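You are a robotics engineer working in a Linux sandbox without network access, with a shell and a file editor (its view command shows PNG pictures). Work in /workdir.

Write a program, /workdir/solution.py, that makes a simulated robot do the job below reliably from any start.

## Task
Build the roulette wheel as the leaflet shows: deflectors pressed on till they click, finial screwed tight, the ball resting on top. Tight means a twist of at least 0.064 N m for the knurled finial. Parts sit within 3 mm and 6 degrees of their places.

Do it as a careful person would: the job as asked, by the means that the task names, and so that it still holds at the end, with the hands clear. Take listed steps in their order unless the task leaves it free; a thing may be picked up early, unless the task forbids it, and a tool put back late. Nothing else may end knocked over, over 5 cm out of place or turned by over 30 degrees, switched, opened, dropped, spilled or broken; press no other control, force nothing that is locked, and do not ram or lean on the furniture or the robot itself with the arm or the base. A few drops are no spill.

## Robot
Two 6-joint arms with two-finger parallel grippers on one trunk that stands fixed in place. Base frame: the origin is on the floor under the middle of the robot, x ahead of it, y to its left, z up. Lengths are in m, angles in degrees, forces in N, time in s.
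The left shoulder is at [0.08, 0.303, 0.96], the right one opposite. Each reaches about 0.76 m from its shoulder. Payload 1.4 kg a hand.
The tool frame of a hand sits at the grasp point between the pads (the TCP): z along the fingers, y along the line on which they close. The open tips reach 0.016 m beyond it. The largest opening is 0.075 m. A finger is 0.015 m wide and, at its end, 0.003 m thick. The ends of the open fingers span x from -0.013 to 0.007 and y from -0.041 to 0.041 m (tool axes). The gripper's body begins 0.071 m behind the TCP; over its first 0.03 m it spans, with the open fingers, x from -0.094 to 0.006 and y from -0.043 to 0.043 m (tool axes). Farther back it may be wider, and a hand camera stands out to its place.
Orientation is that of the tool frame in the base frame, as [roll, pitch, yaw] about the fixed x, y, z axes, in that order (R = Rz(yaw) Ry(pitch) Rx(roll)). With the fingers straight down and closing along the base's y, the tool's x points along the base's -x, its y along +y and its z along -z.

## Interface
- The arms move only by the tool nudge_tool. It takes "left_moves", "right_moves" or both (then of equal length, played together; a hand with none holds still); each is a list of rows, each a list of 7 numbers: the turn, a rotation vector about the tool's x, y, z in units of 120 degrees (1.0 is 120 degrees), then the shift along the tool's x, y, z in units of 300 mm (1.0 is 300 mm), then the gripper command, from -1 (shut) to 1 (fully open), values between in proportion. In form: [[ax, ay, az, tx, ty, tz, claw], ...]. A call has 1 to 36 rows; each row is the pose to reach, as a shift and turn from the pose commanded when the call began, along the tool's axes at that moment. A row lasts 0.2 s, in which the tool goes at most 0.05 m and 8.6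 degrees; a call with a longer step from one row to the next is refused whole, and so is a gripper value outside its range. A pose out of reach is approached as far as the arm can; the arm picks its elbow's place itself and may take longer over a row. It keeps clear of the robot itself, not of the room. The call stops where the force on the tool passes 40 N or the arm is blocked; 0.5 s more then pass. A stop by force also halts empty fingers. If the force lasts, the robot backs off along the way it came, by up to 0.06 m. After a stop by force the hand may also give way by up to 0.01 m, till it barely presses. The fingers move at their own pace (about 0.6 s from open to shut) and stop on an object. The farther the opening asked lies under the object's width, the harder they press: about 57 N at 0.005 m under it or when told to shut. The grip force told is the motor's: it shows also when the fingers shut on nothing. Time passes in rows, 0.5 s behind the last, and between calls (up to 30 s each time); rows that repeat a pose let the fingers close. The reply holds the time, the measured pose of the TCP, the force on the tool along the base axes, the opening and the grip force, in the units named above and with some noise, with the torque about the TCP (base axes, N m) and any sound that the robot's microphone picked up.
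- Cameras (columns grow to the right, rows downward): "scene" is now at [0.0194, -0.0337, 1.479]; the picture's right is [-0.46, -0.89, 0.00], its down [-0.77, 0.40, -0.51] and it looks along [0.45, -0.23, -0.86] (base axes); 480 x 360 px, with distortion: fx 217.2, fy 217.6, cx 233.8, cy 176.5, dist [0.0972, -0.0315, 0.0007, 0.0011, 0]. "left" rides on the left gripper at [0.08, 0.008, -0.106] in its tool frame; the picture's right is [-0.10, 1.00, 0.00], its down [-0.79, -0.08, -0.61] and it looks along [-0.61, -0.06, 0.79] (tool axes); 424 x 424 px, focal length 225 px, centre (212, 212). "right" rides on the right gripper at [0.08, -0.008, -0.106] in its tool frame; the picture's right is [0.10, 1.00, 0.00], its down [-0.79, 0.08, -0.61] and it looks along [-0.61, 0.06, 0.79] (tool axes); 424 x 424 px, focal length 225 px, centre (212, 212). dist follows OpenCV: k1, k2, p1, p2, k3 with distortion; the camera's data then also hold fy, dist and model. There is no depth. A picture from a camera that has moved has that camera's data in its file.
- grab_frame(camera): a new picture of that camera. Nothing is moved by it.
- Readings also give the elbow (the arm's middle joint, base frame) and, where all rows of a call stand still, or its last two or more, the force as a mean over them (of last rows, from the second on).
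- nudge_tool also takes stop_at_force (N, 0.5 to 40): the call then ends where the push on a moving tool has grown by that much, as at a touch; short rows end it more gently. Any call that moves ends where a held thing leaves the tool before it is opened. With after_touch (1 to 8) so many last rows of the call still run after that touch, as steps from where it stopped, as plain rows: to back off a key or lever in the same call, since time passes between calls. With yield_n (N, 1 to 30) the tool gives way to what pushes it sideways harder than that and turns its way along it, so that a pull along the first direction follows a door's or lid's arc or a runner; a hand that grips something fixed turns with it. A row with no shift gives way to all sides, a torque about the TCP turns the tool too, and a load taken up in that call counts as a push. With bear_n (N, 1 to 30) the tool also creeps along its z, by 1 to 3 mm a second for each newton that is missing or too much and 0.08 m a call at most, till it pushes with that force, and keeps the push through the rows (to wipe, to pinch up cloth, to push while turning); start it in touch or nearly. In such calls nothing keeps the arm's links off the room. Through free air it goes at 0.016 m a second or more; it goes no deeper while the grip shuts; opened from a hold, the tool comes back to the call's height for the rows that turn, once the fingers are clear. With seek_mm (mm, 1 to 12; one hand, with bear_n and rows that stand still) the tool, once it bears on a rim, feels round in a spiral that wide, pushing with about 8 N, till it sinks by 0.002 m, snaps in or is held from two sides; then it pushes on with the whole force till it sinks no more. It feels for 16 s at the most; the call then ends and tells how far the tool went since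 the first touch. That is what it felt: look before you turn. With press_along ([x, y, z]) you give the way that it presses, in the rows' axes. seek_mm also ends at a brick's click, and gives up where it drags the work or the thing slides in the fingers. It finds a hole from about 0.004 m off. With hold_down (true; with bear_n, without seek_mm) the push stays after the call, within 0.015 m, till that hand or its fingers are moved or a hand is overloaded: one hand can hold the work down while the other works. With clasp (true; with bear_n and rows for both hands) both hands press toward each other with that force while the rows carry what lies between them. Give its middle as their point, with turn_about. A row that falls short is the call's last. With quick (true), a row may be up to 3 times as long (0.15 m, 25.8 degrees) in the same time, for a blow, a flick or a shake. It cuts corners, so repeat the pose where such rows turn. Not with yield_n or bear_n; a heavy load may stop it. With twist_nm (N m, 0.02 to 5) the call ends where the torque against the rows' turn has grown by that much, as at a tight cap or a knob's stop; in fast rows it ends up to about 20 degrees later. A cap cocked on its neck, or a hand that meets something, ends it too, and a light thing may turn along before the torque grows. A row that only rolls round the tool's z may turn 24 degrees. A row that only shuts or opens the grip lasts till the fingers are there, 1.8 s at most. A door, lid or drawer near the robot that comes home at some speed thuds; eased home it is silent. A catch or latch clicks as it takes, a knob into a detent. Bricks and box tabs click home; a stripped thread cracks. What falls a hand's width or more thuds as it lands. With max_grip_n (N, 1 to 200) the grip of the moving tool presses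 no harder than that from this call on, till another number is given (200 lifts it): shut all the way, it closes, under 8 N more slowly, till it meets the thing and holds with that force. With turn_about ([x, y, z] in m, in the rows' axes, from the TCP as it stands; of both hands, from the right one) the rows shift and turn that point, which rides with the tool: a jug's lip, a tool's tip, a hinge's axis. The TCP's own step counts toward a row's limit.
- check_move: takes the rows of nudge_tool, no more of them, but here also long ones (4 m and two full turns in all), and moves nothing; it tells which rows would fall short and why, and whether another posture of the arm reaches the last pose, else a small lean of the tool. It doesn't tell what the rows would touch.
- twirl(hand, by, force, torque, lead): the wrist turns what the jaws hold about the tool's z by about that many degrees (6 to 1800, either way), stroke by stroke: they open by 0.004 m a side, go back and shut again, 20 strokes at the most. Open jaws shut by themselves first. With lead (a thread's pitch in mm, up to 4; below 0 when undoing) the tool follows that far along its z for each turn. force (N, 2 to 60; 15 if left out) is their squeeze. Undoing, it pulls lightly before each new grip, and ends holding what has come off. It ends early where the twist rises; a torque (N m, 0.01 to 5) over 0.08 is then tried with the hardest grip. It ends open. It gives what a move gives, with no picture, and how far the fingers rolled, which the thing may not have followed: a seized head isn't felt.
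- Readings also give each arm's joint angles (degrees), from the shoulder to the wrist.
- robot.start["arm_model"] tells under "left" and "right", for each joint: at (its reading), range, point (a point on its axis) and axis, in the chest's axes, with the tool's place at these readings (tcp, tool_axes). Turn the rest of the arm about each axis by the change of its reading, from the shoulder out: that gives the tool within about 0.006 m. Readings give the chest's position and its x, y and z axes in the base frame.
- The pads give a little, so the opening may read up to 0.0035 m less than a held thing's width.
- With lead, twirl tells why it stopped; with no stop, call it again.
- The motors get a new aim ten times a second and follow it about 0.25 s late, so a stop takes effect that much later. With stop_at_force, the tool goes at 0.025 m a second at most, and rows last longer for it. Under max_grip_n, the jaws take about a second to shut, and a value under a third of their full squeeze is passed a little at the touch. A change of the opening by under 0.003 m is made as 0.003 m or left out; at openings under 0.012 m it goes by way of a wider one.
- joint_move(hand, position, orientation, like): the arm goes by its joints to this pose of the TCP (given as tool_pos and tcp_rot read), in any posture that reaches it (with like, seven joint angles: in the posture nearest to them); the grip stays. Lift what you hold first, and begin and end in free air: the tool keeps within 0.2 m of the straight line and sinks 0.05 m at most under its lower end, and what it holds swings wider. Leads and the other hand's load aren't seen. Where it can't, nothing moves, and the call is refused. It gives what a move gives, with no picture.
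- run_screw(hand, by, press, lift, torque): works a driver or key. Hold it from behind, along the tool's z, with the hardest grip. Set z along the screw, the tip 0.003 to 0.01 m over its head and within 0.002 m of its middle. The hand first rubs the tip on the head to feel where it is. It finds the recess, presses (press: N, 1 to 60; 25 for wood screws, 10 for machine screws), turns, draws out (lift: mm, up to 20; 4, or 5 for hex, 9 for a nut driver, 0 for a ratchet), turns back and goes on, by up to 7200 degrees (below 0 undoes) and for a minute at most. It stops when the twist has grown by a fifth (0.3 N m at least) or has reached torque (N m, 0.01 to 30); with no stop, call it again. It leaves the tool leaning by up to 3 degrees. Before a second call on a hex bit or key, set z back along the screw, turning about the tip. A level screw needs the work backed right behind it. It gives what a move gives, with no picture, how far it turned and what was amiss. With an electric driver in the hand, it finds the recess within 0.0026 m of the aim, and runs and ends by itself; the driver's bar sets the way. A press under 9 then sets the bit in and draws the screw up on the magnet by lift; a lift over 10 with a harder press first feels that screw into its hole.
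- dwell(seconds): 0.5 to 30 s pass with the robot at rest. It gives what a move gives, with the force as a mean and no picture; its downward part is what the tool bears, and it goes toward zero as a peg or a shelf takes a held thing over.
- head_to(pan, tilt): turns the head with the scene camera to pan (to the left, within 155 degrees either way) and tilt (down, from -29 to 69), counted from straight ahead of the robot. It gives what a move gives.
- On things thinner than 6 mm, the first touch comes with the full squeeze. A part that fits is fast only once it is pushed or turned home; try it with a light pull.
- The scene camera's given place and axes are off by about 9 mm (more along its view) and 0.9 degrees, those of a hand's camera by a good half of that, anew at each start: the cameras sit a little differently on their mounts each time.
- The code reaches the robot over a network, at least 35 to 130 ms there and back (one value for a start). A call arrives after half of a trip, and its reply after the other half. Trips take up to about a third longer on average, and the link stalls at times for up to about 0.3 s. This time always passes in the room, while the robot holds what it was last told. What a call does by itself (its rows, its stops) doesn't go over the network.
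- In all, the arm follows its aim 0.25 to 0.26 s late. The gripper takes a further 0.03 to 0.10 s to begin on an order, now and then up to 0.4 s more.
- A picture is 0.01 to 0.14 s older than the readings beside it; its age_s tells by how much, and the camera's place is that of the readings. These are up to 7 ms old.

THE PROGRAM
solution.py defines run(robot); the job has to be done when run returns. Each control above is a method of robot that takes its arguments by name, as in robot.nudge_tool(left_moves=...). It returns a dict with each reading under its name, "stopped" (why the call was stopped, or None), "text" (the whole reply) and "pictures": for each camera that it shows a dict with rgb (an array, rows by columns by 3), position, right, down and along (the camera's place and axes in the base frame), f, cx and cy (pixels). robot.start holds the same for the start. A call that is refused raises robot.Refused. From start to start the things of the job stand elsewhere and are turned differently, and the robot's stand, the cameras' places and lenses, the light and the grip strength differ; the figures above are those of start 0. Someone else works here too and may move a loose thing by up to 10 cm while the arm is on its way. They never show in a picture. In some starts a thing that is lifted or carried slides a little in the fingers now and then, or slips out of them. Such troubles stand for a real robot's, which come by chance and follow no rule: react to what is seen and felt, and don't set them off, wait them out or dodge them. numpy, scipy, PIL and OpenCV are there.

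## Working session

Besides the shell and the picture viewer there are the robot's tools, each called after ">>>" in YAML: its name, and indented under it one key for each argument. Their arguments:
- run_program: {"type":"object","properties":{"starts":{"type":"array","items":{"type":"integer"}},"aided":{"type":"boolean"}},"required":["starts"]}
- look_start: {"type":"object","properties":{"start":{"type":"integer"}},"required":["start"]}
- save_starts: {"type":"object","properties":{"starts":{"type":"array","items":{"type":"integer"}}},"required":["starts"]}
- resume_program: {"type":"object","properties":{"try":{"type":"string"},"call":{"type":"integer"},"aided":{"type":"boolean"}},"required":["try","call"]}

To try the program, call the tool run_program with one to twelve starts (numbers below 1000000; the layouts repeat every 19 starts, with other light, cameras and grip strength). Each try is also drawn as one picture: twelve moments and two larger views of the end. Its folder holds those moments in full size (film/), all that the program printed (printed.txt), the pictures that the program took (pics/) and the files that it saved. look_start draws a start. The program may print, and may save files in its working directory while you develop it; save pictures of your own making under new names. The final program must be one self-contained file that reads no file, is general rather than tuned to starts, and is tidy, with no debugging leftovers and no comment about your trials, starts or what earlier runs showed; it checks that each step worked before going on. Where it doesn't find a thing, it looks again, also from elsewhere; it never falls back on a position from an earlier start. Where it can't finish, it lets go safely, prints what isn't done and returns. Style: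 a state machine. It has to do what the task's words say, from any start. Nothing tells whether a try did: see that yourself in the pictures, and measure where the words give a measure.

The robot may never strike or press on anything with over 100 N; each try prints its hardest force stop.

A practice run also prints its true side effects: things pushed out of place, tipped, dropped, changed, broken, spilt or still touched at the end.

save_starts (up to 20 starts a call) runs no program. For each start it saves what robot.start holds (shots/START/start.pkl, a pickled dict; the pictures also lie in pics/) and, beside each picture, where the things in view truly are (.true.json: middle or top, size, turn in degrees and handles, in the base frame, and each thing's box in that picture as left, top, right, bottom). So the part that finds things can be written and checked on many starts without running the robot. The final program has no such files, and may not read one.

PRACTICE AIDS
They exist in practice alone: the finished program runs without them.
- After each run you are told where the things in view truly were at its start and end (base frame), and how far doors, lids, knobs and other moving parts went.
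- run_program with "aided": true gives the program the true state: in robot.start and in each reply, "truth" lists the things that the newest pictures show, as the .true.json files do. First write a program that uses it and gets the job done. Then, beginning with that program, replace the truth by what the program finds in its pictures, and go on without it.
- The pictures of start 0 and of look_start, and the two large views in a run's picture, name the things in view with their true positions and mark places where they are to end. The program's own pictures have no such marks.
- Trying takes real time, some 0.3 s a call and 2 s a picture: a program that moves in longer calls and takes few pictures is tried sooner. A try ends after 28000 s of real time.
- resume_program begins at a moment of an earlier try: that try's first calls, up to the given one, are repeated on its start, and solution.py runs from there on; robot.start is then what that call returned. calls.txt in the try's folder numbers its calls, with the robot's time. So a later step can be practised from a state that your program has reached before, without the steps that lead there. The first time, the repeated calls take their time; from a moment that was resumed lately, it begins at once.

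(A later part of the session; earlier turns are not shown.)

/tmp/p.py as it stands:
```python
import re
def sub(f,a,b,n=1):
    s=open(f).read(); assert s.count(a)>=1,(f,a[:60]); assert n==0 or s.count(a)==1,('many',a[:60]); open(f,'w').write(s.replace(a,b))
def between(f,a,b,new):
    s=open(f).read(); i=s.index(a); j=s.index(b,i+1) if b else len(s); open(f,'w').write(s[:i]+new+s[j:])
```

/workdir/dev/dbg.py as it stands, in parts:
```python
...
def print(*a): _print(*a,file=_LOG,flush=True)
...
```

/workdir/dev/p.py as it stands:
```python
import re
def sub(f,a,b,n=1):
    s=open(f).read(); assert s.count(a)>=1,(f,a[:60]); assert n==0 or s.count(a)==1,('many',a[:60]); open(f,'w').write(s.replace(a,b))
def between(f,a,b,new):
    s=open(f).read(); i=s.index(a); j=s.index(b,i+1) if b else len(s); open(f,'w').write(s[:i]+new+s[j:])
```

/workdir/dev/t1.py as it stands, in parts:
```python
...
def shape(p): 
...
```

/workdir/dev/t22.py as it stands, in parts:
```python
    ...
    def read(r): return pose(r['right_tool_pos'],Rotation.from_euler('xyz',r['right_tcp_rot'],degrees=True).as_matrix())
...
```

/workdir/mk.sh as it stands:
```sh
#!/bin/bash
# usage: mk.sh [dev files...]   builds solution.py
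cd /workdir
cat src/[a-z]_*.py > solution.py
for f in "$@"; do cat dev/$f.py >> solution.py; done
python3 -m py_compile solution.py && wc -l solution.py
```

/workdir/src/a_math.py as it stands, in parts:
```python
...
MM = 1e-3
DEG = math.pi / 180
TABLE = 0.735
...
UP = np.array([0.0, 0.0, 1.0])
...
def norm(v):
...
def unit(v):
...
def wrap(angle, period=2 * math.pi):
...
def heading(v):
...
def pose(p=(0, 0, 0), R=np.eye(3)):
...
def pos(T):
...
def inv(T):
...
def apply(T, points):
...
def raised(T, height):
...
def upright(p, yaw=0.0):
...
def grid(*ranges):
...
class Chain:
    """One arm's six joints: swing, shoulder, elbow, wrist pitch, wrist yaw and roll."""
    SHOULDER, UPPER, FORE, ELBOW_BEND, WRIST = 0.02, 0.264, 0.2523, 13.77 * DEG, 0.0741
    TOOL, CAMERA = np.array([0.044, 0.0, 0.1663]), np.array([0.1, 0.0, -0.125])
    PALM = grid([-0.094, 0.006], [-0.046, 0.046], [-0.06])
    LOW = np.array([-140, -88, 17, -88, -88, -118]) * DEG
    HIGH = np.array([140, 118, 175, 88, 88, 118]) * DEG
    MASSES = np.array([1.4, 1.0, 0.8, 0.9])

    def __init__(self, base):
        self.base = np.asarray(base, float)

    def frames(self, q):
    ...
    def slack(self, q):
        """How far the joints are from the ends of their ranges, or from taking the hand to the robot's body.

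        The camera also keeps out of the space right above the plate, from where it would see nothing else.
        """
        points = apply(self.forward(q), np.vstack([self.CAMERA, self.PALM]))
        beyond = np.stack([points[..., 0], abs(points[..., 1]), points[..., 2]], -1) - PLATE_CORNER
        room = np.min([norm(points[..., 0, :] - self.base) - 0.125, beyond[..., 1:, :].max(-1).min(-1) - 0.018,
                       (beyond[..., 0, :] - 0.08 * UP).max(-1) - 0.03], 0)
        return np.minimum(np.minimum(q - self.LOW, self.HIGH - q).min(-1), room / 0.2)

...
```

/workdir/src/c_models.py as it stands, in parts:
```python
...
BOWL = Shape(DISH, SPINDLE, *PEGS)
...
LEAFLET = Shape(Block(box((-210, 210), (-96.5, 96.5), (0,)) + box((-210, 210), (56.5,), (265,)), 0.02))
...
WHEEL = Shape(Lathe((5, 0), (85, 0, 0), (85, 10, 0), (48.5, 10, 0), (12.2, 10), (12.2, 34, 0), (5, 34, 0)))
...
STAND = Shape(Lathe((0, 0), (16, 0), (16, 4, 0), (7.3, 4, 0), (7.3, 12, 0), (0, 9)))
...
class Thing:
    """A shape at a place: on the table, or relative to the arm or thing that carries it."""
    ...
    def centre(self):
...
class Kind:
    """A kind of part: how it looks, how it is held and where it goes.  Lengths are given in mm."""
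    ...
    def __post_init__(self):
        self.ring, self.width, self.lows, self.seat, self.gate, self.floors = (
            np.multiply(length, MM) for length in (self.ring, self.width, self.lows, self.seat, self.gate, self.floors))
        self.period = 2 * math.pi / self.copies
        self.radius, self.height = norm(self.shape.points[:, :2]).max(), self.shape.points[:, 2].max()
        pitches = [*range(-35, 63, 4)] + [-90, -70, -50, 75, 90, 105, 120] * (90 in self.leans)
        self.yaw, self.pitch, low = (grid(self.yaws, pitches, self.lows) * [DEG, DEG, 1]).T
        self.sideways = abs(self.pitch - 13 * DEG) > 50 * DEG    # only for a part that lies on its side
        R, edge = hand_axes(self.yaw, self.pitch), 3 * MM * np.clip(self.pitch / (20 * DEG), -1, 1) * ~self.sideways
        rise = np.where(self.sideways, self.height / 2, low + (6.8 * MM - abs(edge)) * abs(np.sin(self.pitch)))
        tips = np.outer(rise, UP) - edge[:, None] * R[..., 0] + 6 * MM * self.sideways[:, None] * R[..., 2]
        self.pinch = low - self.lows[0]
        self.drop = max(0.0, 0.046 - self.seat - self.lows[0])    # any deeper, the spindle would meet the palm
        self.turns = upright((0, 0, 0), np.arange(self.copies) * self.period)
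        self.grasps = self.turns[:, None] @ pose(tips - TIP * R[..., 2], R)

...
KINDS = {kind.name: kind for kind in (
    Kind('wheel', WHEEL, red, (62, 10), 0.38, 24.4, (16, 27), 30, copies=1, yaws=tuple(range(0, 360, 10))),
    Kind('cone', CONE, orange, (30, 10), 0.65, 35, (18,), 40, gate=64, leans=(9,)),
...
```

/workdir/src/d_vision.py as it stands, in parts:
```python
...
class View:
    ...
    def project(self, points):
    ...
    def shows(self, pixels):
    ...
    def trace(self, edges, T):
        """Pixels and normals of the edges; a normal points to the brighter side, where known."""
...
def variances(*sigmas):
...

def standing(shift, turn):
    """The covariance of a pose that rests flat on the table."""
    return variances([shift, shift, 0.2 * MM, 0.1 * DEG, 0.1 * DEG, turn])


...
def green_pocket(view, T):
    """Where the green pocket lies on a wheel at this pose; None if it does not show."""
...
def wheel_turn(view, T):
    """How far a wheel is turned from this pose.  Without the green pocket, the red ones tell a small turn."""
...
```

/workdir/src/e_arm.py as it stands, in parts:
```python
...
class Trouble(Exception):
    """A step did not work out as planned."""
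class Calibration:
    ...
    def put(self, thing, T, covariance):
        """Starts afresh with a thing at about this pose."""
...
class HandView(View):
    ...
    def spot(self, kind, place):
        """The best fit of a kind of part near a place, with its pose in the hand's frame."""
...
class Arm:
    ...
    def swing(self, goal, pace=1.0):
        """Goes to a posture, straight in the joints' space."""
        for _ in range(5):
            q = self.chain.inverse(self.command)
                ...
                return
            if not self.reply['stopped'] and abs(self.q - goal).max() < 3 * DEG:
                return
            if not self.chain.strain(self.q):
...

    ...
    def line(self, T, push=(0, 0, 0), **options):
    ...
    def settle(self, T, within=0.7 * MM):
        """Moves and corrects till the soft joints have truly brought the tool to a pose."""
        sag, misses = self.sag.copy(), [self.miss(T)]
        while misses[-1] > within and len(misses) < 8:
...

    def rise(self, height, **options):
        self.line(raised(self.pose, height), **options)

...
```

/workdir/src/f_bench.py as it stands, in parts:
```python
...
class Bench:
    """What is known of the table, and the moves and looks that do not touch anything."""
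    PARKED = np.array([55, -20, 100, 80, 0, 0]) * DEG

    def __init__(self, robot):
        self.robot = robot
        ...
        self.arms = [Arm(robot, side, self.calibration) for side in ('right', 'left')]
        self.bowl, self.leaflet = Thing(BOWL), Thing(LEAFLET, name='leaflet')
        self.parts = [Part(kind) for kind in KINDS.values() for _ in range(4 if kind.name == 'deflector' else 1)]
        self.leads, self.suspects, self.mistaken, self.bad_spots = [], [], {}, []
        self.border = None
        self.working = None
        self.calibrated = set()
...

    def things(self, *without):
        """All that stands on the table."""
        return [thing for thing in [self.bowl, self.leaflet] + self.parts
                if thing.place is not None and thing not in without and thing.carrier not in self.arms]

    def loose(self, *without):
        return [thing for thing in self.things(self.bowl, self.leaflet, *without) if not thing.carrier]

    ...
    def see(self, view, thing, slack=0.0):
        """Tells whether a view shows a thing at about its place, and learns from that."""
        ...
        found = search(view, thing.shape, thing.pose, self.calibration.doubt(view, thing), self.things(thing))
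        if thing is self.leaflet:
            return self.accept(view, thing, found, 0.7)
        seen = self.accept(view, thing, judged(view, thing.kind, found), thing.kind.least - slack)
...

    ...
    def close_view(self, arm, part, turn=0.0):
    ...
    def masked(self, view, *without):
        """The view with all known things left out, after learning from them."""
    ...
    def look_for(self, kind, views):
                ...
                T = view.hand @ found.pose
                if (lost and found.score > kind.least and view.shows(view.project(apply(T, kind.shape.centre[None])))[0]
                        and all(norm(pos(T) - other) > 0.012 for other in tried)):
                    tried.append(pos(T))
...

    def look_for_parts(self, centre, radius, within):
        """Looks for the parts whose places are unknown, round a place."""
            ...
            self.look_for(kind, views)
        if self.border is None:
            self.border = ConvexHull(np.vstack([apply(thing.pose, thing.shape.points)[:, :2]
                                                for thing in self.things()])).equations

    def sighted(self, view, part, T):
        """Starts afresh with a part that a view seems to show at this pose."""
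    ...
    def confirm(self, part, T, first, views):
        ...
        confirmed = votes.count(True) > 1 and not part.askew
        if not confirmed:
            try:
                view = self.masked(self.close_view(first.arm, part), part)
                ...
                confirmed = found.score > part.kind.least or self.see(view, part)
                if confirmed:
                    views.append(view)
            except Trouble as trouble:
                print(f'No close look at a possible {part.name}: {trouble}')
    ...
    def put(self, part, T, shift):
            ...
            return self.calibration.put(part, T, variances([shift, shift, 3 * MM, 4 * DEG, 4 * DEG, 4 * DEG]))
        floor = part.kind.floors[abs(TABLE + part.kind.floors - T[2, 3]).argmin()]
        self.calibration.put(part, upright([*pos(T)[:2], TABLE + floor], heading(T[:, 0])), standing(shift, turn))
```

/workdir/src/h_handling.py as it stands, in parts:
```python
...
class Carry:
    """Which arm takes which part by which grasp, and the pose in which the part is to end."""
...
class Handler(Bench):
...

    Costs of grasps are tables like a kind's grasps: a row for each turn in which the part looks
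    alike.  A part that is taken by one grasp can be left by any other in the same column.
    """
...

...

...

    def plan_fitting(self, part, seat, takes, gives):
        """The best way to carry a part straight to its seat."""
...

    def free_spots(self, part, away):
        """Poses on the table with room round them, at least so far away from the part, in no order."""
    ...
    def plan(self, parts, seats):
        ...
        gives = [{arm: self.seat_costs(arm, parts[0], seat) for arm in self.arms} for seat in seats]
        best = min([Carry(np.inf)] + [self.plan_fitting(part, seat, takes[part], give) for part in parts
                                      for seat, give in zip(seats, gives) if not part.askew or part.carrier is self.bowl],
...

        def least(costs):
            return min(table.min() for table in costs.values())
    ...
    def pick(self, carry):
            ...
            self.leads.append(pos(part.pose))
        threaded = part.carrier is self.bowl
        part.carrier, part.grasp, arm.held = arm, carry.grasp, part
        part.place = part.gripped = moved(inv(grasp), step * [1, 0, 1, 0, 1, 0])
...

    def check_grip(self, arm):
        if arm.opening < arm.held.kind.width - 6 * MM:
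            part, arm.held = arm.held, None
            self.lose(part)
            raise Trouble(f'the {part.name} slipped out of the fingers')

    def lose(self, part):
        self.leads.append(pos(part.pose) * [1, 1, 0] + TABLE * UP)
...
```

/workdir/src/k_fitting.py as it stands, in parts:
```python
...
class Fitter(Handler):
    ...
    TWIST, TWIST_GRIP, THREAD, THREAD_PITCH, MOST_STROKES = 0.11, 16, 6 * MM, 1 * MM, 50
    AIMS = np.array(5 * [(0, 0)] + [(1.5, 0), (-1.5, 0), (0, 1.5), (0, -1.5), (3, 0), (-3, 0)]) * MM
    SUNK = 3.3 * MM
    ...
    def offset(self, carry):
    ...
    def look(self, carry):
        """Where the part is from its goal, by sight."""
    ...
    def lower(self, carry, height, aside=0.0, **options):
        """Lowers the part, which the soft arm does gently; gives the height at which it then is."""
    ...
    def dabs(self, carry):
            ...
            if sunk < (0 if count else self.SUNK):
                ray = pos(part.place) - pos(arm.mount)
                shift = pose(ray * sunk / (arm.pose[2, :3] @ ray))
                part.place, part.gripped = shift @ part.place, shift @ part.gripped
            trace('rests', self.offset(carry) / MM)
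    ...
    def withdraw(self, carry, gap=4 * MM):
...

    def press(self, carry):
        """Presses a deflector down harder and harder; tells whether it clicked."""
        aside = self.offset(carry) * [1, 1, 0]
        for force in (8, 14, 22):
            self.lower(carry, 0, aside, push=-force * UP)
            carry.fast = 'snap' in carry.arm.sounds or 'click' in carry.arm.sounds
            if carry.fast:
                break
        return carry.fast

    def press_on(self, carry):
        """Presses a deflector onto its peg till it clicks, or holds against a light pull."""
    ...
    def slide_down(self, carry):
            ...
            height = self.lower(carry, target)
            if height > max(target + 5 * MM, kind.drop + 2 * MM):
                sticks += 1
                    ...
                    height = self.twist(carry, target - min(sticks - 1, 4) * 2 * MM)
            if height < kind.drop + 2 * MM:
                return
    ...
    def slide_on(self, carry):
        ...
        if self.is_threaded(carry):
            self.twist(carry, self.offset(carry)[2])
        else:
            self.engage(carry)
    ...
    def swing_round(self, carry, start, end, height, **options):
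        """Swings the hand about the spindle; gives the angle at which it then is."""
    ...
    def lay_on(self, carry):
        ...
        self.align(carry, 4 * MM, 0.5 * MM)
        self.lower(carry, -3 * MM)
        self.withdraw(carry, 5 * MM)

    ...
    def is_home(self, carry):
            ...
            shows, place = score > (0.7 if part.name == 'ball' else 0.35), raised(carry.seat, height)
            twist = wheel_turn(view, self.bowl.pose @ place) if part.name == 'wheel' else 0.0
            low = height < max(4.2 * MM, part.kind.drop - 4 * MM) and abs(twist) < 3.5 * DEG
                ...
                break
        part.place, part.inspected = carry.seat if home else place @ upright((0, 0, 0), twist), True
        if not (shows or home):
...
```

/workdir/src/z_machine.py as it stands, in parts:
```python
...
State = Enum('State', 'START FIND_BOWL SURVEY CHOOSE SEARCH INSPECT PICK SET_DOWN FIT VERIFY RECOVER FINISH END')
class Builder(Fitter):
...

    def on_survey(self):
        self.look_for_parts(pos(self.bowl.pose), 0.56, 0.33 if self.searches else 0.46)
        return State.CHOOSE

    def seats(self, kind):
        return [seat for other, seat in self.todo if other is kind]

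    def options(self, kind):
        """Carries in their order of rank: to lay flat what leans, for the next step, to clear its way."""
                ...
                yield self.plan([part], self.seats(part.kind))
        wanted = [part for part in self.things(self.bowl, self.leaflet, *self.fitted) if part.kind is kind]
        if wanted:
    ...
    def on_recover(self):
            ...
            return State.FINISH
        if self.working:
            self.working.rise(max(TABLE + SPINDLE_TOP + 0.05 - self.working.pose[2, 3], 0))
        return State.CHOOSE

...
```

```bash
cd /workdir && mkdir -p dev/bak && cp -r src dev/bak/s044 && python3 - <<'E'
exec(open('dev/p.py').read())
A,C,E_,F,H,K,Z=['src/'+n+'.py' for n in 'a_math c_models e_arm f_bench h_handling k_fitting z_machine'.split()]
# fingertips keep off the plate
sub(A,"PALM = grid([-0.094, 0.006], [-0.046, 0.046], [-0.06])","HAND = np.vstack([grid([-0.094, 0.006], [-0.046, 0.046], [-0.06]), grid([0], [-0.046, 0.046], [0.016])])")
sub(A,"np.vstack([self.CAMERA, self.PALM])","np.vstack([self.CAMERA, self.HAND])")
sub(E_,"abs(self.q - goal).max() < 3 * DEG","abs(self.q - goal).max() < 10 * DEG")
between(E_,"        sag, misses = self.sag.copy()","    def rise(","""        sag, stalls = self.sag.copy(), 0
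        for _ in range(7):
            if self.miss(T) < within:
                return
            before = self.pose
            self.line(T)
            stalls = stalls + 1 if self.miss(T) > max(3 * MM, 2.5 * self.miss(before)) else 0
            if stalls > 1:
                self.sag = sag
                trace('blocked', self.miss(T) / MM, self.force)
                raise Trouble(f'something is in the way of the {self.side} hand')

""")
# the wheel may go on turned
sub(C,"""    Kind('wheel', WHEEL, red, (62, 10), 0.38, 24.4, (16, 27), 30, copies=1, yaws=tuple(range(0, 360, 10))),""",
"""    Kind('wheel', WHEEL, red, (62, 10), 0.38, 24.4, (16, 27), 30, copies=1),""")
sub(C,"""        self.turns = upright((0, 0, 0), np.arange(self.copies) * self.period)
""","""        self.angles = wrap(np.linspace(0, 2 * math.pi, self.copies if self.copies > 1 else 36, endpoint=False))
        self.turns = upright((0, 0, 0), self.angles)
""")
between(H,"    def plan_fitting(","    def free_spots(",'''    def turn_costs(self, part, seat):
        """What it costs to take a part in one of its turns and to leave it in another.

        The wheel may go on wrongly turned; it is then turned right on the spindle, stroke by stroke.
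        """
        turn = part.kind.angles - part.kind.angles[:, None]
        miss = abs(wrap(turn, part.kind.period))
        costs = np.where(miss > DEG, 1 + 0.1 * miss, 0)
        if part.carrier is not self.bowl:
            return costs
        now = heading((inv(seat) @ part.place)[:, 0])
        longest = 100 * DEG if part.name == 'wheel' else DEG
        return np.where((abs(wrap(turn - now)) < longest) & (miss < max(abs(now) - 20 * DEG, DEG)), costs + miss, np.inf)

    def plan_fitting(self, part, seat, takes, gives):
        """The best way to carry a part straight to its seat."""
        carries = []
        for arm in self.arms:
            totals = takes[arm][:, None] + gives[arm] + self.turn_costs(part, seat)[..., None]
            i, j, column = np.unravel_index(totals.argmin(), totals.shape)
            carries.append(Carry(totals.min(), part, arm, (i, column), seat @ part.kind.turns[j - i], seat))
        return min(carries, key=lambda carry: carry.cost)

''')
sub(H,"""    Costs of grasps are tables like a kind's grasps: a row for each turn in which the part looks
    alike.  A part""","""    Costs of grasps are tables like a kind's grasps: a row for each turn in which the part is
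    shaped alike.  A part""")
sub(K,"""            self.twist(carry, self.offset(carry)[2])
        else:""","""            turn = heading((inv(self.bowl.pose @ carry.goal) @ carry.part.pose)[:, 0])
            self.swing_round(carry, turn, 0, self.offset(carry)[2], touching=True)
        else:""")
between(K,"            twist = wheel_turn(view, self.bowl.pose @ place)","        part.place, part.inspected = carry.seat","""            twist, sure = 0.0, True
            if part.name == 'wheel':
                T = self.bowl.pose @ raised(carry.goal, height)
                twist, sure = wrap(heading(carry.goal[:, 0]) + wheel_turn(view, T)), green_pocket(view, T) is not None
            low = height < max(4.2 * MM, part.kind.drop - 4 * MM)
            home = shows or carry.fast if part.name == 'deflector' else shows and low and abs(twist) < 3.5 * DEG
            if sure and (home or shows and low):
                break
""")
sub(K,"height > max(target + 5 * MM, kind.drop + 2 * MM)","height > max(target + 5 * MM, kind.drop + self.SUNK)")
sub(K,"if height < kind.drop + 2 * MM:","if height < kind.drop + self.SUNK and target < kind.drop:")
# deflectors
sub(K,"AIMS = np.array(5 * [(0, 0)] + [(1.5, 0), (-1.5, 0), (0, 1.5), (0, -1.5), (3, 0), (-3, 0)]) * MM","AIMS = np.array(4 * [(0, 0)] + [(1.5, 0), (-1.5, 0), (3, 0), (-3, 0), (0, 0), (0, 1.5), (0, -1.5)]) * MM")
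sub(K,"""                ray = pos(part.place) - pos(arm.mount)
                shift = pose(ray * sunk / (arm.pose[2, :3] @ ray))
""","""                ray = unit(pos(part.place) - pos(arm.mount))
                slope = arm.pose[2, :3] @ ray
                shift = pose(ray * sunk * slope / (slope ** 2 + 0.06))
""")
between(K,"    def press(self","    def press_on(",'''    def press(self, carry):
        """Presses a deflector down, and harder if that took it onto its peg; tells whether it clicked."""
        aside = self.offset(carry) * [1, 1, 0]
        for force in (8, 14, 22):
            self.lower(carry, 0, aside, push=-force * UP)
            carry.fast = 'snap' in carry.arm.sounds or 'click' in carry.arm.sounds
            if carry.fast or self.lower(carry, 0, aside) > self.SUNK:
                break
        return carry.fast

''')
# ball
sub(K,"""        self.lower(carry, -3 * MM)
        self.withdraw(carry, 5 * MM)""","""        for depth in (3 * MM, 7 * MM, 11 * MM):
            if self.lower(carry, -depth) > 2.5 * MM - depth:
                break
        self.withdraw(carry, 5 * MM)""")
sub(F,"""        floor = part.kind.floors[abs(TABLE + part.kind.floors - T[2, 3]).argmin()]
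        self.calibration.put(part, upright([*pos(T)[:2], TABLE + floor], heading(T[:, 0])), standing(shift, turn))""",
"""        floors = TABLE + part.kind.floors
        self.calibration.put(part, upright([*pos(T)[:2], floors[abs(floors - T[2, 3]).argmin()]], heading(T[:, 0])),
                             standing(shift, turn, np.ptp(floors) / 2))""")
sub('src/d_vision.py','''def standing(shift, turn):
    """The covariance of a pose that rests flat on the table."""
    return variances([shift, shift, 0.2 * MM, 0.1 * DEG, 0.1 * DEG, turn])''','''def standing(shift, turn, rise=0.0):
    """The covariance of a pose that rests flat."""
    return variances([shift, shift, rise + 0.2 * MM, 0.1 * DEG, 0.1 * DEG, turn])''')
sub(F,"self.bowl, self.leaflet = Thing(BOWL), Thing(LEAFLET, name='leaflet')","self.bowl, self.leaflet, self.stand = Thing(BOWL), Thing(LEAFLET, name='leaflet'), Thing(STAND, name='stand')")
sub(F,"[self.bowl, self.leaflet] + self.parts","[self.bowl, self.leaflet, self.stand] + self.parts")
sub(F,"""    def loose(self, *without):
        return [thing for thing in self.things(self.bowl, self.leaflet, *without) if not thing.carrier]""",
"""    def loose(self, *without):
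        return [part for part in self.parts if part in self.things(*without) and not part.carrier]""")
sub(F,"        if thing is self.leaflet:\n","        if thing not in self.parts:\n")
sub(Z,"wanted = [part for part in self.things(self.bowl, self.leaflet, *self.fitted) if part.kind is kind]","wanted = [part for part in self.parts if part.kind is kind and part in self.things(*self.fitted)]")
sub(H,"""        threaded = part.carrier is self.bowl
""","""        if part.name == 'ball' and self.stand.place is None:
            self.calibration.put(self.stand, upright([*pos(part.pose)[:2], TABLE]), standing(2 * MM, DEG))
        threaded = part.carrier is self.bowl
""")
# slips are noted where they happen
between(H,"    def check_grip(","    def lose(",'''    def check_grip(self, arm):
        if arm.held and arm.opening < arm.held.kind.width - 6 * MM:
            part, arm.held = arm.held, None
            self.lose(part)
            raise Trouble(f'the {part.name} slipped out of the fingers')

''')
sub(Z,"""        if self.working:
            self.working.rise""","""        if self.working:
            self.check_grip(self.working)
            self.working.rise""")
# second looks
between(F,"        if not confirmed:\n            try:","        if not confirmed:\n            self.calibration.restore",'''        try:
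            for turn in () if confirmed else (0, 50 * DEG):
                view = self.masked(self.close_view(first.arm, part, turn), part)
                found = view.spot(part.kind, part.centre * [1, 1, 0] + TABLE * UP)
                trace('close', found.score)
                if found.score > part.kind.least:
                    self.sighted(view, part, view.hand @ found.pose)
                confirmed = found.score > part.kind.least or self.see(view, part)
                views += [view] * confirmed
                if confirmed or found.score < self.HINT * part.kind.least:
                    break
        except Trouble as trouble:
            print(f'No close look at a possible {part.name}: {trouble}')
''')
sub(F,"""                if (lost and found.score > kind.least and view.shows(view.project(apply(T, kind.shape.centre[None])))[0]
                        and all(norm(pos(T) - other) > 0.012 for other in tried)):""",
"""                if (lost and found.score > self.HINT * kind.least and all(norm(pos(T) - at) > 0.012 for at in tried)
                        and view.shows(view.project(apply(T, kind.shape.centre[None])))[0]):""")
sub(F,"""    PARKED = np.array([55, -20, 100, 80, 0, 0]) * DEG
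""","""    PARKED = np.array([55, -20, 100, 80, 0, 0]) * DEG
    HINT = 0.65    # From this share of a kind's least score, a fit is worth another look.
""")
sub(F,"""        if self.border is None:
            self.border = ConvexHull(np.vstack([apply(thing.pose, thing.shape.points)[:, :2]
                                                for thing in self.things()])).equations
""","""        self.ground += [apply(thing.pose, thing.shape.points)[:, :2] for thing in self.things()]
        self.border = ConvexHull(np.vstack(self.ground)).equations
""")
sub(F,"        self.border = None\n","        self.ground, self.border = [], None\n")
between(Z,"    def on_survey(","    def seats(",'''    def on_survey(self):
        """Looks over the table; at once again and more closely, unless what is missing may lie under something."""
        first = self.border is None
        self.look_for_parts(pos(self.bowl.pose), 0.56, 0.46 if first else 0.33)
        missing = sum(part.place is None for part in self.parts)
        return State.SURVEY if first and missing > sum(part.askew for part in self.loose()) else State.CHOOSE

''')
E
./mk.sh dbg && python3 dev/names.py; cat dev/rq.py; grep -n "stand\|'bowl'\|leaflet" dev/ov.py | head -3
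```

```text
2296 solution.py
long 582
long 1656
long 1713
"""rq.py run upto: replays a run's logged replies through the CURRENT solution.py (smoke test; valid while the calls agree)"""
import sys,pickle,os
sys.path.insert(0,'/workdir/dev'); from rp import *
d=rundir(sys.argv[1]); start,log,_=pickle.load(open(d+'/log.pkl','rb'))
os.makedirs('/tmp/rq',exist_ok=True); os.chdir('/tmp/rq'); ns={'__name__':'__main__'}; exec(compile(open('/workdir/solution.py').read(),'sol','exec'),ns)
F=Fake(start,log,int(sys.argv[2]))
try: ns['run'](F)
except Stop: pass
print('calls',F.k)
16:            v=View(p['rgb'],M[0][2],p['f'],(p['cx']-.5,p['cy']-.5)); sh=BOWL if M[0][1]=='bowl' else KINDS[M[0][1]].shape
17:            if M[0][1]!='bowl': c=v.project(apply(M[0][4],sh.centre[None]))[0]
21:        v=View(p['rgb'],m[2],p['f'],(p['cx']-.5,p['cy']-.5)); sh=BOWL if m[1]=='bowl' else KINDS[m[1]].shape
```

```bash
cd /workdir && for n in 582 1656 1713; do sed -n ${n}p solution.py; done
```

```text
    return values.reshape(padded.size // 2, -1)[:len(flat)].reshape(*pixels.shape[:-1], values.size // len(padded) // 1024)
        return np.where((abs(wrap(turn - now)) < longest) & (miss < max(abs(now) - 20 * DEG, DEG)), costs + miss, np.inf)
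                                      for seat, give in zip(seats, gives) if not part.askew or part.carrier is self.bowl],
```

```bash
cd /workdir && python3 - <<'E'
exec(open('dev/p.py').read())
H='src/h_handling.py'
sub('src/d_vision.py',"    return values.reshape(padded.size // 2, -1)[:len(flat)].reshape(*pixels.shape[:-1], values.size // len(padded) // 1024)","    values = values.reshape(padded.size // 2, -1)\n    return values[:len(flat)].reshape(*pixels.shape[:-1], values.shape[1])")
sub(H,"""        longest = 100 * DEG if part.name == 'wheel' else DEG
        return np.where((abs(wrap(turn - now)) < longest) & (miss < max(abs(now) - 20 * DEG, DEG)), costs + miss, np.inf)""",
"""        in_one_stroke = abs(wrap(turn - now)) < (100 * DEG if part.name == 'wheel' else DEG)
        return np.where(in_one_stroke & (miss < max(abs(now) - 20 * DEG, DEG)), costs + miss, np.inf)""")
between(H,"        best = min([Carry(np.inf)] + [self.plan_fitting","        def least(costs)","""        direct = [self.plan_fitting(part, seat, takes[part], give) for part in parts for seat, give in zip(seats, gives)
                  if not part.askew or part.carrier is self.bowl]
        best = min([Carry(np.inf)] + direct, key=lambda carry: carry.cost)

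""")
E
./mk.sh dbg && python3 dev/names.py; OMP_NUM_THREADS=1 python3 dev/rq.py 39 30; tail -3 /tmp/rq/log.txt | cut -c1-100
```

```text
2297 solution.py
calls 30
scan right [ 0.24 -0.32  0.74] 356 #25
scan right [ 0.52 -0.68  0.74] 288 #27
scan right [0.46 0.08 0.74] 210 #29
```

>>> run_program:
  starts: [38,41,42,46,47,48]
  aided: true

```text
start 38: the program ran to its end; ended at 145 s after 58 calls; force stops 0; side effects: none; picture: runs/045_start38/film.png
truly, at the start (base frame, m): roulette bowl middle [0.434, -0.383, 0.797], turned -90.0 degrees; white spacer middle [0.35, -0.636, 0.741], turned 166.0 degrees; ball bearing middle [0.315, -0.682, 0.74], turned -172.0 degrees; numbered wheel middle [0.505, -0.65, 0.752], turned -94.0 degrees; wooden cone middle [0.319, -0.162, 0.749], turned -94.0 degrees; brass turret middle [0.41, -0.05, 0.747], turned 104.0 degrees; cross handle middle [0.44, -0.15, 0.74], turned 177.0 degrees; red collar middle [0.562, -0.026, 0.738], turned -53.0 degrees; roulette ball middle [0.35, -0.57, 0.753], turned -119.0 degrees; knurled finial middle [0.581, -0.119, 0.747], turned -111.0 degrees; diamond deflector middle [0.468, -0.038, 0.74], turned 63.0 degrees; diamond deflector middle [0.504, 0.044, 0.74], turned 151.0 degrees; ball stand middle [0.35, -0.57, 0.741], turned -119.0 degrees; brown chip carrier middle [0.556, 0.67, 0.87], turned -60.0 degrees
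truly, at the end (base frame, m): roulette bowl middle [0.434, -0.383, 0.797], turned -90.0 degrees; white spacer middle [0.35, -0.636, 0.741], turned 166.0 degrees; ball bearing middle [0.315, -0.682, 0.74], turned -172.0 degrees; numbered wheel middle [0.505, -0.65, 0.752], turned -94.0 degrees; wooden cone middle [0.319, -0.162, 0.749], turned -94.0 degrees; brass turret middle [0.41, -0.05, 0.747], turned 104.0 degrees; cross handle middle [0.44, -0.15, 0.74], turned 177.0 degrees; red collar middle [0.562, -0.026, 0.738], turned -53.0 degrees; knurled finial middle [0.581, -0.119, 0.747], turned -111.0 degrees; diamond deflector middle [0.468, -0.038, 0.74], turned 63.0 degrees; diamond deflector middle [0.649, -0.068, 0.74], turned 177.0 degrees; diamond deflector middle [0.504, 0.044, 0.74], turned 151.0 degrees; roulette leaflet middle [0.755, -0.378, 0.868], turned -103.0 degrees
 1505, in look_for_parts
    self.look_for(kind, views)
    ~~~~~~~~~~~~~^^^^^^^^^^^^^
  File "solution.py", line 1498, in look_for
    if self.confirm(lost[-1], T, view, views):
       ~~~~~~~~~~~~^^^^^^^^^^^^^^^^^^^^^^^^^^
  File "solution.py", line 1532, in confirm
    views += [view] * confirmed
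             ~~~~~~~^~~~~~~~~~~
TypeError: can't multiply sequence by non-int of type 'numpy.bool'

left ['deflector', 'deflector', 'deflector', 'deflector', 'spacer', 'bearing', 'wheel', 'cone', 'turret', 'cross', 'collar', 'finial', 'ball'] cpu 46

start 41: the program ran to its end; ended at 104 s after 51 calls; force stops 0; side effects: none; picture: runs/045_start41/film.png
truly, at the start (base frame, m): roulette bowl middle [0.368, -0.317, 0.797], turned -92.0 degrees; white spacer middle [0.429, -0.496, 0.741], turned -48.0 degrees; ball bearing middle [0.265, -0.645, 0.74], turned 24.0 degrees; numbered wheel middle [0.429, -0.66, 0.752], turned -112.0 degrees; wooden cone middle [0.346, -0.102, 0.755], turned -86.0 degrees; brass turret middle [0.571, -0.101, 0.747], turned -62.0 degrees; cross handle middle [0.421, -0.065, 0.74], turned -60.0 degrees; red collar middle [0.575, -0.142, 0.738], turned 55.0 degrees; roulette ball middle [0.258, -0.502, 0.753], turned -112.0 degrees; knurled finial middle [0.258, -0.124, 0.747], turned 122.0 degrees; diamond deflector middle [0.44, 0.014, 0.74], turned -98.0 degrees; diamond deflector middle [0.384, 0.105, 0.74], turned 0.0 degrees; diamond deflector middle [0.541, -0.01, 0.74], turned 96.0 degrees; ball stand middle [0.258, -0.502, 0.741], turned -112.0 degrees; brown chip carrier middle [0.506, 0.72, 0.87], turned -60.0 degrees; roulette leaflet middle [0.696, -0.4, 0.868], turned -93.0 degrees
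truly, at the end (base frame, m): roulette bowl middle [0.368, -0.317, 0.797], turned -92.0 degrees; ball bearing middle [0.265, -0.645, 0.74], turned 24.0 degrees; numbered wheel middle [0.429, -0.66, 0.752], turned -112.0 degrees; wooden cone middle [0.346, -0.102, 0.755], turned -86.0 degrees; brass turret middle [0.571, -0.101, 0.747], turned -62.0 degrees; cross handle middle [0.421, -0.065, 0.74], turned -60.0 degrees; red collar middle [0.575, -0.142, 0.738], turned 55.0 degrees; knurled finial middle [0.258, -0.124, 0.747], turned 122.0 degrees; diamond deflector middle [0.368, -0.144, 0.74], turned -157.0 degrees; diamond deflector middle [0.44, 0.014, 0.74], turned -98.0 degrees; diamond deflector middle [0.384, 0.105, 0.74], turned 0.0 degrees; diamond deflector middle [0.541, -0.01, 0.74], turned 96.0 degrees
 1505, in look_for_parts
    self.look_for(kind, views)
    ~~~~~~~~~~~~~^^^^^^^^^^^^^
  File "solution.py", line 1498, in look_for
    if self.confirm(lost[-1], T, view, views):
       ~~~~~~~~~~~~^^^^^^^^^^^^^^^^^^^^^^^^^^
  File "solution.py", line 1532, in confirm
    views += [view] * confirmed
             ~~~~~~~^~~~~~~~~~~
TypeError: can't multiply sequence by non-int of type 'numpy.bool'

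left ['deflector', 'deflector', 'deflector', 'deflector', 'spacer', 'bearing', 'wheel', 'cone', 'turret', 'cross', 'collar', 'finial', 'ball'] cpu 15

start 42: the program ran to its end; ended at 139 s after 58 calls; force stops 0; side effects: none; picture: runs/045_start42/film.png
truly, at the start (base frame, m): roulette bowl middle [0.363, -0.339, 0.797], turned -93.0 degrees; white spacer middle [0.286, -0.638, 0.741], turned -160.0 degrees; ball bearing middle [0.267, -0.579, 0.74], turned -45.0 degrees; numbered wheel middle [0.463, -0.694, 0.752], turned -60.0 degrees; wooden cone middle [0.464, -0.06, 0.749], turned -73.0 degrees; brass turret middle [0.315, -0.086, 0.747], turned -178.0 degrees; cross handle middle [0.594, -0.045, 0.74], turned 119.0 degrees; red collar middle [0.44, 0.036, 0.738], turned -97.0 degrees; roulette ball middle [0.295, -0.522, 0.753], turned -90.0 degrees; knurled finial middle [0.497, -0.157, 0.747], turned -26.0 degrees; diamond deflector middle [0.39, 0.034, 0.74], turned -121.0 degrees; diamond deflector middle [0.365, -0.117, 0.74], turned -111.0 degrees; diamond deflector middle [0.353, 0.169, 0.74], turned 51.0 degrees; diamond deflector middle [0.406, 0.092, 0.74], turned 135.0 degrees; ball stand middle [0.295, -0.522, 0.741], turned -90.0 degrees; roulette leaflet middle [0.698, -0.339, 0.868], turned -84.0 degrees
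truly, at the end (base frame, m): roulette bowl middle [0.363, -0.339, 0.797], turned -93.0 degrees; white spacer middle [0.286, -0.638, 0.741], turned -160.0 degrees; ball bearing middle [0.267, -0.579, 0.74], turned -45.0 degrees; numbered wheel middle [0.463, -0.694, 0.752], turned -60.0 degrees; wooden cone middle [0.464, -0.06, 0.749], turned -73.0 degrees; brass turret middle [0.315, -0.086, 0.747], turned -178.0 degrees; cross handle middle [0.594, -0.045, 0.74], turned 119.0 degrees; red collar middle [0.44, 0.036, 0.738], turned -97.0 degrees; diamond deflector middle [0.39, 0.034, 0.74], turned -121.0 degrees; diamond deflector middle [0.353, 0.169, 0.74], turned 51.0 degrees; diamond deflector middle [0.406, 0.092, 0.74], turned 135.0 degrees
 1505, in look_for_parts
    self.look_for(kind, views)
    ~~~~~~~~~~~~~^^^^^^^^^^^^^
  File "solution.py", line 1498, in look_for
    if self.confirm(lost[-1], T, view, views):
       ~~~~~~~~~~~~^^^^^^^^^^^^^^^^^^^^^^^^^^
  File "solution.py", line 1532, in confirm
    views += [view] * confirmed
             ~~~~~~~^~~~~~~~~~~
TypeError: can't multiply sequence by non-int of type 'numpy.bool'

left ['deflector', 'deflector', 'deflector', 'deflector', 'spacer', 'bearing', 'wheel', 'cone', 'turret', 'cross', 'collar', 'finial', 'ball'] cpu 44

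start 46: the program ran to its end; ended at 103 s after 48 calls; force stops 0; side effects: none; picture: runs/045_start46/film.png
truly, at the start (base frame, m): roulette bowl middle [0.425, -0.33, 0.797], turned -90.0 degrees; white spacer middle [0.314, -0.624, 0.741], turned 161.0 degrees; ball bearing middle [0.322, -0.503, 0.74], turned 180.0 degrees; numbered wheel middle [0.526, -0.684, 0.752], turned -3.0 degrees; wooden cone middle [0.364, -0.064, 0.749], turned -120.0 degrees; brass turret middle [0.505, 0.145, 0.754], turned -130.0 degrees; cross handle middle [0.482, 0.141, 0.74], turned -163.0 degrees; red collar middle [0.551, -0.038, 0.738], turned 138.0 degrees; roulette ball middle [0.374, -0.513, 0.753], turned -61.0 degrees; knurled finial middle [0.464, -0.119, 0.747], turned -117.0 degrees; diamond deflector middle [0.548, -0.085, 0.74], turned -164.0 degrees; diamond deflector middle [0.507, 0.007, 0.74], turned -85.0 degrees; ball stand middle [0.374, -0.513, 0.741], turned -61.0 degrees
truly, at the end (base frame, m): roulette bowl middle [0.425, -0.33, 0.797], turned -90.0 degrees; white spacer middle [0.314, -0.624, 0.741], turned 161.0 degrees; ball bearing middle [0.322, -0.503, 0.74], turned 180.0 degrees; numbered wheel middle [0.526, -0.684, 0.752], turned -3.0 degrees; wooden cone middle [0.364, -0.064, 0.749], turned -120.0 degrees; brass turret middle [0.505, 0.145, 0.754], turned -130.0 degrees; cross handle middle [0.482, 0.141, 0.74], turned -163.0 degrees; red collar middle [0.551, -0.038, 0.738], turned 138.0 degrees; diamond deflector middle [0.548, -0.085, 0.74], turned -164.0 degrees; diamond deflector middle [0.507, 0.007, 0.74], turned -85.0 degrees
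 1505, in look_for_parts
    self.look_for(kind, views)
    ~~~~~~~~~~~~~^^^^^^^^^^^^^
  File "solution.py", line 1498, in look_for
    if self.confirm(lost[-1], T, view, views):
       ~~~~~~~~~~~~^^^^^^^^^^^^^^^^^^^^^^^^^^
  File "solution.py", line 1532, in confirm
    views += [view] * confirmed
             ~~~~~~~^~~~~~~~~~~
TypeError: can't multiply sequence by non-int of type 'numpy.bool'

left ['deflector', 'deflector', 'deflector', 'deflector', 'spacer', 'bearing', 'wheel', 'cone', 'turret', 'cross', 'collar', 'finial', 'ball'] cpu 13

start 47: the program ran to its end; ended at 103 s after 55 calls; force stops 0; side effects: none; picture: runs/045_start47/film.png
truly, at the start (base frame, m): roulette bowl middle [0.446, -0.32, 0.797], turned -87.0 degrees; white spacer middle [0.433, -0.596, 0.741], turned 105.0 degrees; ball bearing middle [0.305, -0.555, 0.74], turned 125.0 degrees; numbered wheel middle [0.601, -0.649, 0.752], turned 105.0 degrees; wooden cone middle [0.438, -0.068, 0.756], turned 70.0 degrees; brass turret middle [0.601, -0.092, 0.747], turned 179.0 degrees; cross handle middle [0.502, -0.121, 0.74], turned -92.0 degrees; red collar middle [0.509, -0.027, 0.738], turned -147.0 degrees; roulette ball middle [0.386, -0.509, 0.753], turned -88.0 degrees; knurled finial middle [0.316, -0.062, 0.747], turned 155.0 degrees; diamond deflector middle [0.406, -0.123, 0.74], turned -66.0 degrees; diamond deflector middle [0.423, 0.034, 0.74], turned -105.0 degrees; ball stand middle [0.386, -0.509, 0.741], turned -88.0 degrees
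truly, at the end (base frame, m): roulette bowl middle [0.446, -0.32, 0.797], turned -87.0 degrees; white spacer middle [0.433, -0.596, 0.741], turned 105.0 degrees; ball bearing middle [0.305, -0.555, 0.74], turned 125.0 degrees; numbered wheel middle [0.601, -0.649, 0.752], turned 105.0 degrees; wooden cone middle [0.438, -0.068, 0.756], turned 70.0 degrees; brass turret middle [0.601, -0.092, 0.747], turned 179.0 degrees; cross handle middle [0.502, -0.121, 0.74], turned -92.0 degrees; red collar middle [0.509, -0.027, 0.738], turned -147.0 degrees; knurled finial middle [0.316, -0.062, 0.747], turned 155.0 degrees; diamond deflector middle [0.406, -0.123, 0.74], turned -66.0 degrees; diamond deflector middle [0.423, 0.034, 0.74], turned -105.0 degrees
 1505, in look_for_parts
    self.look_for(kind, views)
    ~~~~~~~~~~~~~^^^^^^^^^^^^^
  File "solution.py", line 1498, in look_for
    if self.confirm(lost[-1], T, view, views):
       ~~~~~~~~~~~~^^^^^^^^^^^^^^^^^^^^^^^^^^
  File "solution.py", line 1532, in confirm
    views += [view] * confirmed
             ~~~~~~~^~~~~~~~~~~
TypeError: can't multiply sequence by non-int of type 'numpy.bool'

left ['deflector', 'deflector', 'deflector', 'deflector', 'spacer', 'bearing', 'wheel', 'cone', 'turret', 'cross', 'collar', 'finial', 'ball'] cpu 17

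start 48: the program ran to its end; ended at 200 s after 81 calls; force stops 0; side effects: none; picture: runs/045_start48/film.png
truly, at the start (base frame, m): roulette bowl middle [0.513, -0.334, 0.797], turned -88.0 degrees; white spacer middle [0.351, -0.579, 0.741], turned -137.0 degrees; ball bearing middle [0.435, -0.591, 0.74], turned -79.0 degrees; numbered wheel middle [0.567, -0.615, 0.752], turned -84.0 degrees; wooden cone middle [0.367, -0.099, 0.749], turned 11.0 degrees; brass turret middle [0.449, 0.03, 0.753], turned 158.0 degrees; cross handle middle [0.616, -0.077, 0.74], turned 10.0 degrees; red collar middle [0.512, -0.059, 0.738], turned 36.0 degrees; roulette ball middle [0.369, -0.528, 0.753], turned -92.0 degrees; knurled finial middle [0.585, -0.003, 0.747], turned 161.0 degrees; diamond deflector middle [0.467, 0.142, 0.74], turned -23.0 degrees; diamond deflector middle [0.448, 0.049, 0.74], turned -21.0 degrees; ball stand middle [0.369, -0.528, 0.741], turned -92.0 degrees; price card middle [0.628, 0.675, 0.96], turned -62.0 degrees
truly, at the end (base frame, m): roulette bowl middle [0.513, -0.334, 0.797], turned -88.0 degrees; white spacer middle [0.351, -0.579, 0.741], turned -137.0 degrees; ball bearing middle [0.435, -0.591, 0.74], turned -79.0 degrees; numbered wheel middle [0.567, -0.615, 0.752], turned -84.0 degrees; wooden cone middle [0.367, -0.099, 0.749], turned 11.0 degrees; brass turret middle [0.37, 0.018, 0.75], turned 25.0 degrees; cross handle middle [0.616, -0.077, 0.74], turned 10.0 degrees; red collar middle [0.512, -0.059, 0.738], turned 36.0 degrees; knurled finial middle [0.585, -0.003, 0.747], turned 161.0 degrees; diamond deflector middle [0.624, 0.063, 0.74], turned 12.0 degrees; diamond deflector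 middle [0.523, -0.121, 0.74], turned -21.0 degrees; diamond deflector middle [0.467, 0.142, 0.74], turned -23.0 degrees; diamond deflector middle [0.445, 0.05, 0.74], turned -21.0 degrees; roulette leaflet middle [0.802, -0.349, 0.868], turned -87.0 degrees
 1505, in look_for_parts
    self.look_for(kind, views)
    ~~~~~~~~~~~~~^^^^^^^^^^^^^
  File "solution.py", line 1498, in look_for
    if self.confirm(lost[-1], T, view, views):
       ~~~~~~~~~~~~^^^^^^^^^^^^^^^^^^^^^^^^^^
  File "solution.py", line 1532, in confirm
    views += [view] * confirmed
             ~~~~~~~^~~~~~~~~~~
TypeError: can't multiply sequence by non-int of type 'numpy.bool'

left ['deflector', 'deflector', 'deflector', 'deflector', 'spacer', 'bearing', 'wheel', 'cone', 'turret', 'cross', 'collar', 'finial', 'ball'] cpu 57
```

```bash
cd /workdir && python3 - <<'E'
exec(open('dev/p.py').read())
sub('src/f_bench.py',"                views += [view] * confirmed\n","                if confirmed:\n                    views.append(view)\n")
E
./mk.sh dbg; for s in 41 46; do OMP_NUM_THREADS=1 python3 dev/rq.py $s 200 2>&1 | tail -3; tail -2 /tmp/rq/log.txt | cut -c1-100; done; grep -E "^(try|close|found|STATE)" runs/045_start48/log.txt | cut -c1-80 | tail -22
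```

```text
2298 solution.py
calls 51
see bearing 0.54 54 0.63 [ 1.65 -4.35 -5.06  0.34 -0.66  0.04] #31
try bearing [ 0.27 -0.65  0.74] 0.01 [True, False] #51
calls 48
see finial 0.85 88 0.56 [ 0.99 -0.7  -1.46 -0.18  0.52 -0.02] #16
try finial [ 0.47 -0.12  0.75] 0.00 [True] #48
try cone [ 0.37 -0.1   0.75] 0.03 [True, True, True] #67
found cone [ 0.37 -0.1   0.75] 0.03 #67
try turret [0.45 0.03 0.75] 23.63 [True] #67
close -0.08 #69
try turret [ 0.58 -0.01  0.76] 25.60 [False, False, False] #69
close 0.07 #71
try finial [ 0.59 -0.    0.75] 0.01 [True, True, True] #71
found finial [ 0.59 -0.    0.75] 0.01 #71
try bearing [ 0.44 -0.59  0.74] 0.01 [True, True] #71
found bearing [ 0.44 -0.59  0.74] 0.01 #71
try collar [ 0.51 -0.06  0.74] 0.00 [True, True] #71
found collar [ 0.51 -0.06  0.74] 0.00 #71
try ball [ 0.37 -0.53  0.75] 0.00 [True, False] #71
close 1.60 #75
found ball [ 0.37 -0.53  0.75] 0.00 #75
try spacer [ 0.35 -0.58  0.74] 0.01 [True] #75
close 1.45 #77
found spacer [ 0.35 -0.58  0.74] 0.00 #77
try cross [ 0.62 -0.08  0.74] 0.05 [True, True, True] #77
found cross [ 0.62 -0.08  0.74] 0.05 #77
try deflector [ 0.53 -0.12  0.74] 0.01 [True, False] #77
close 0.57 #81
```

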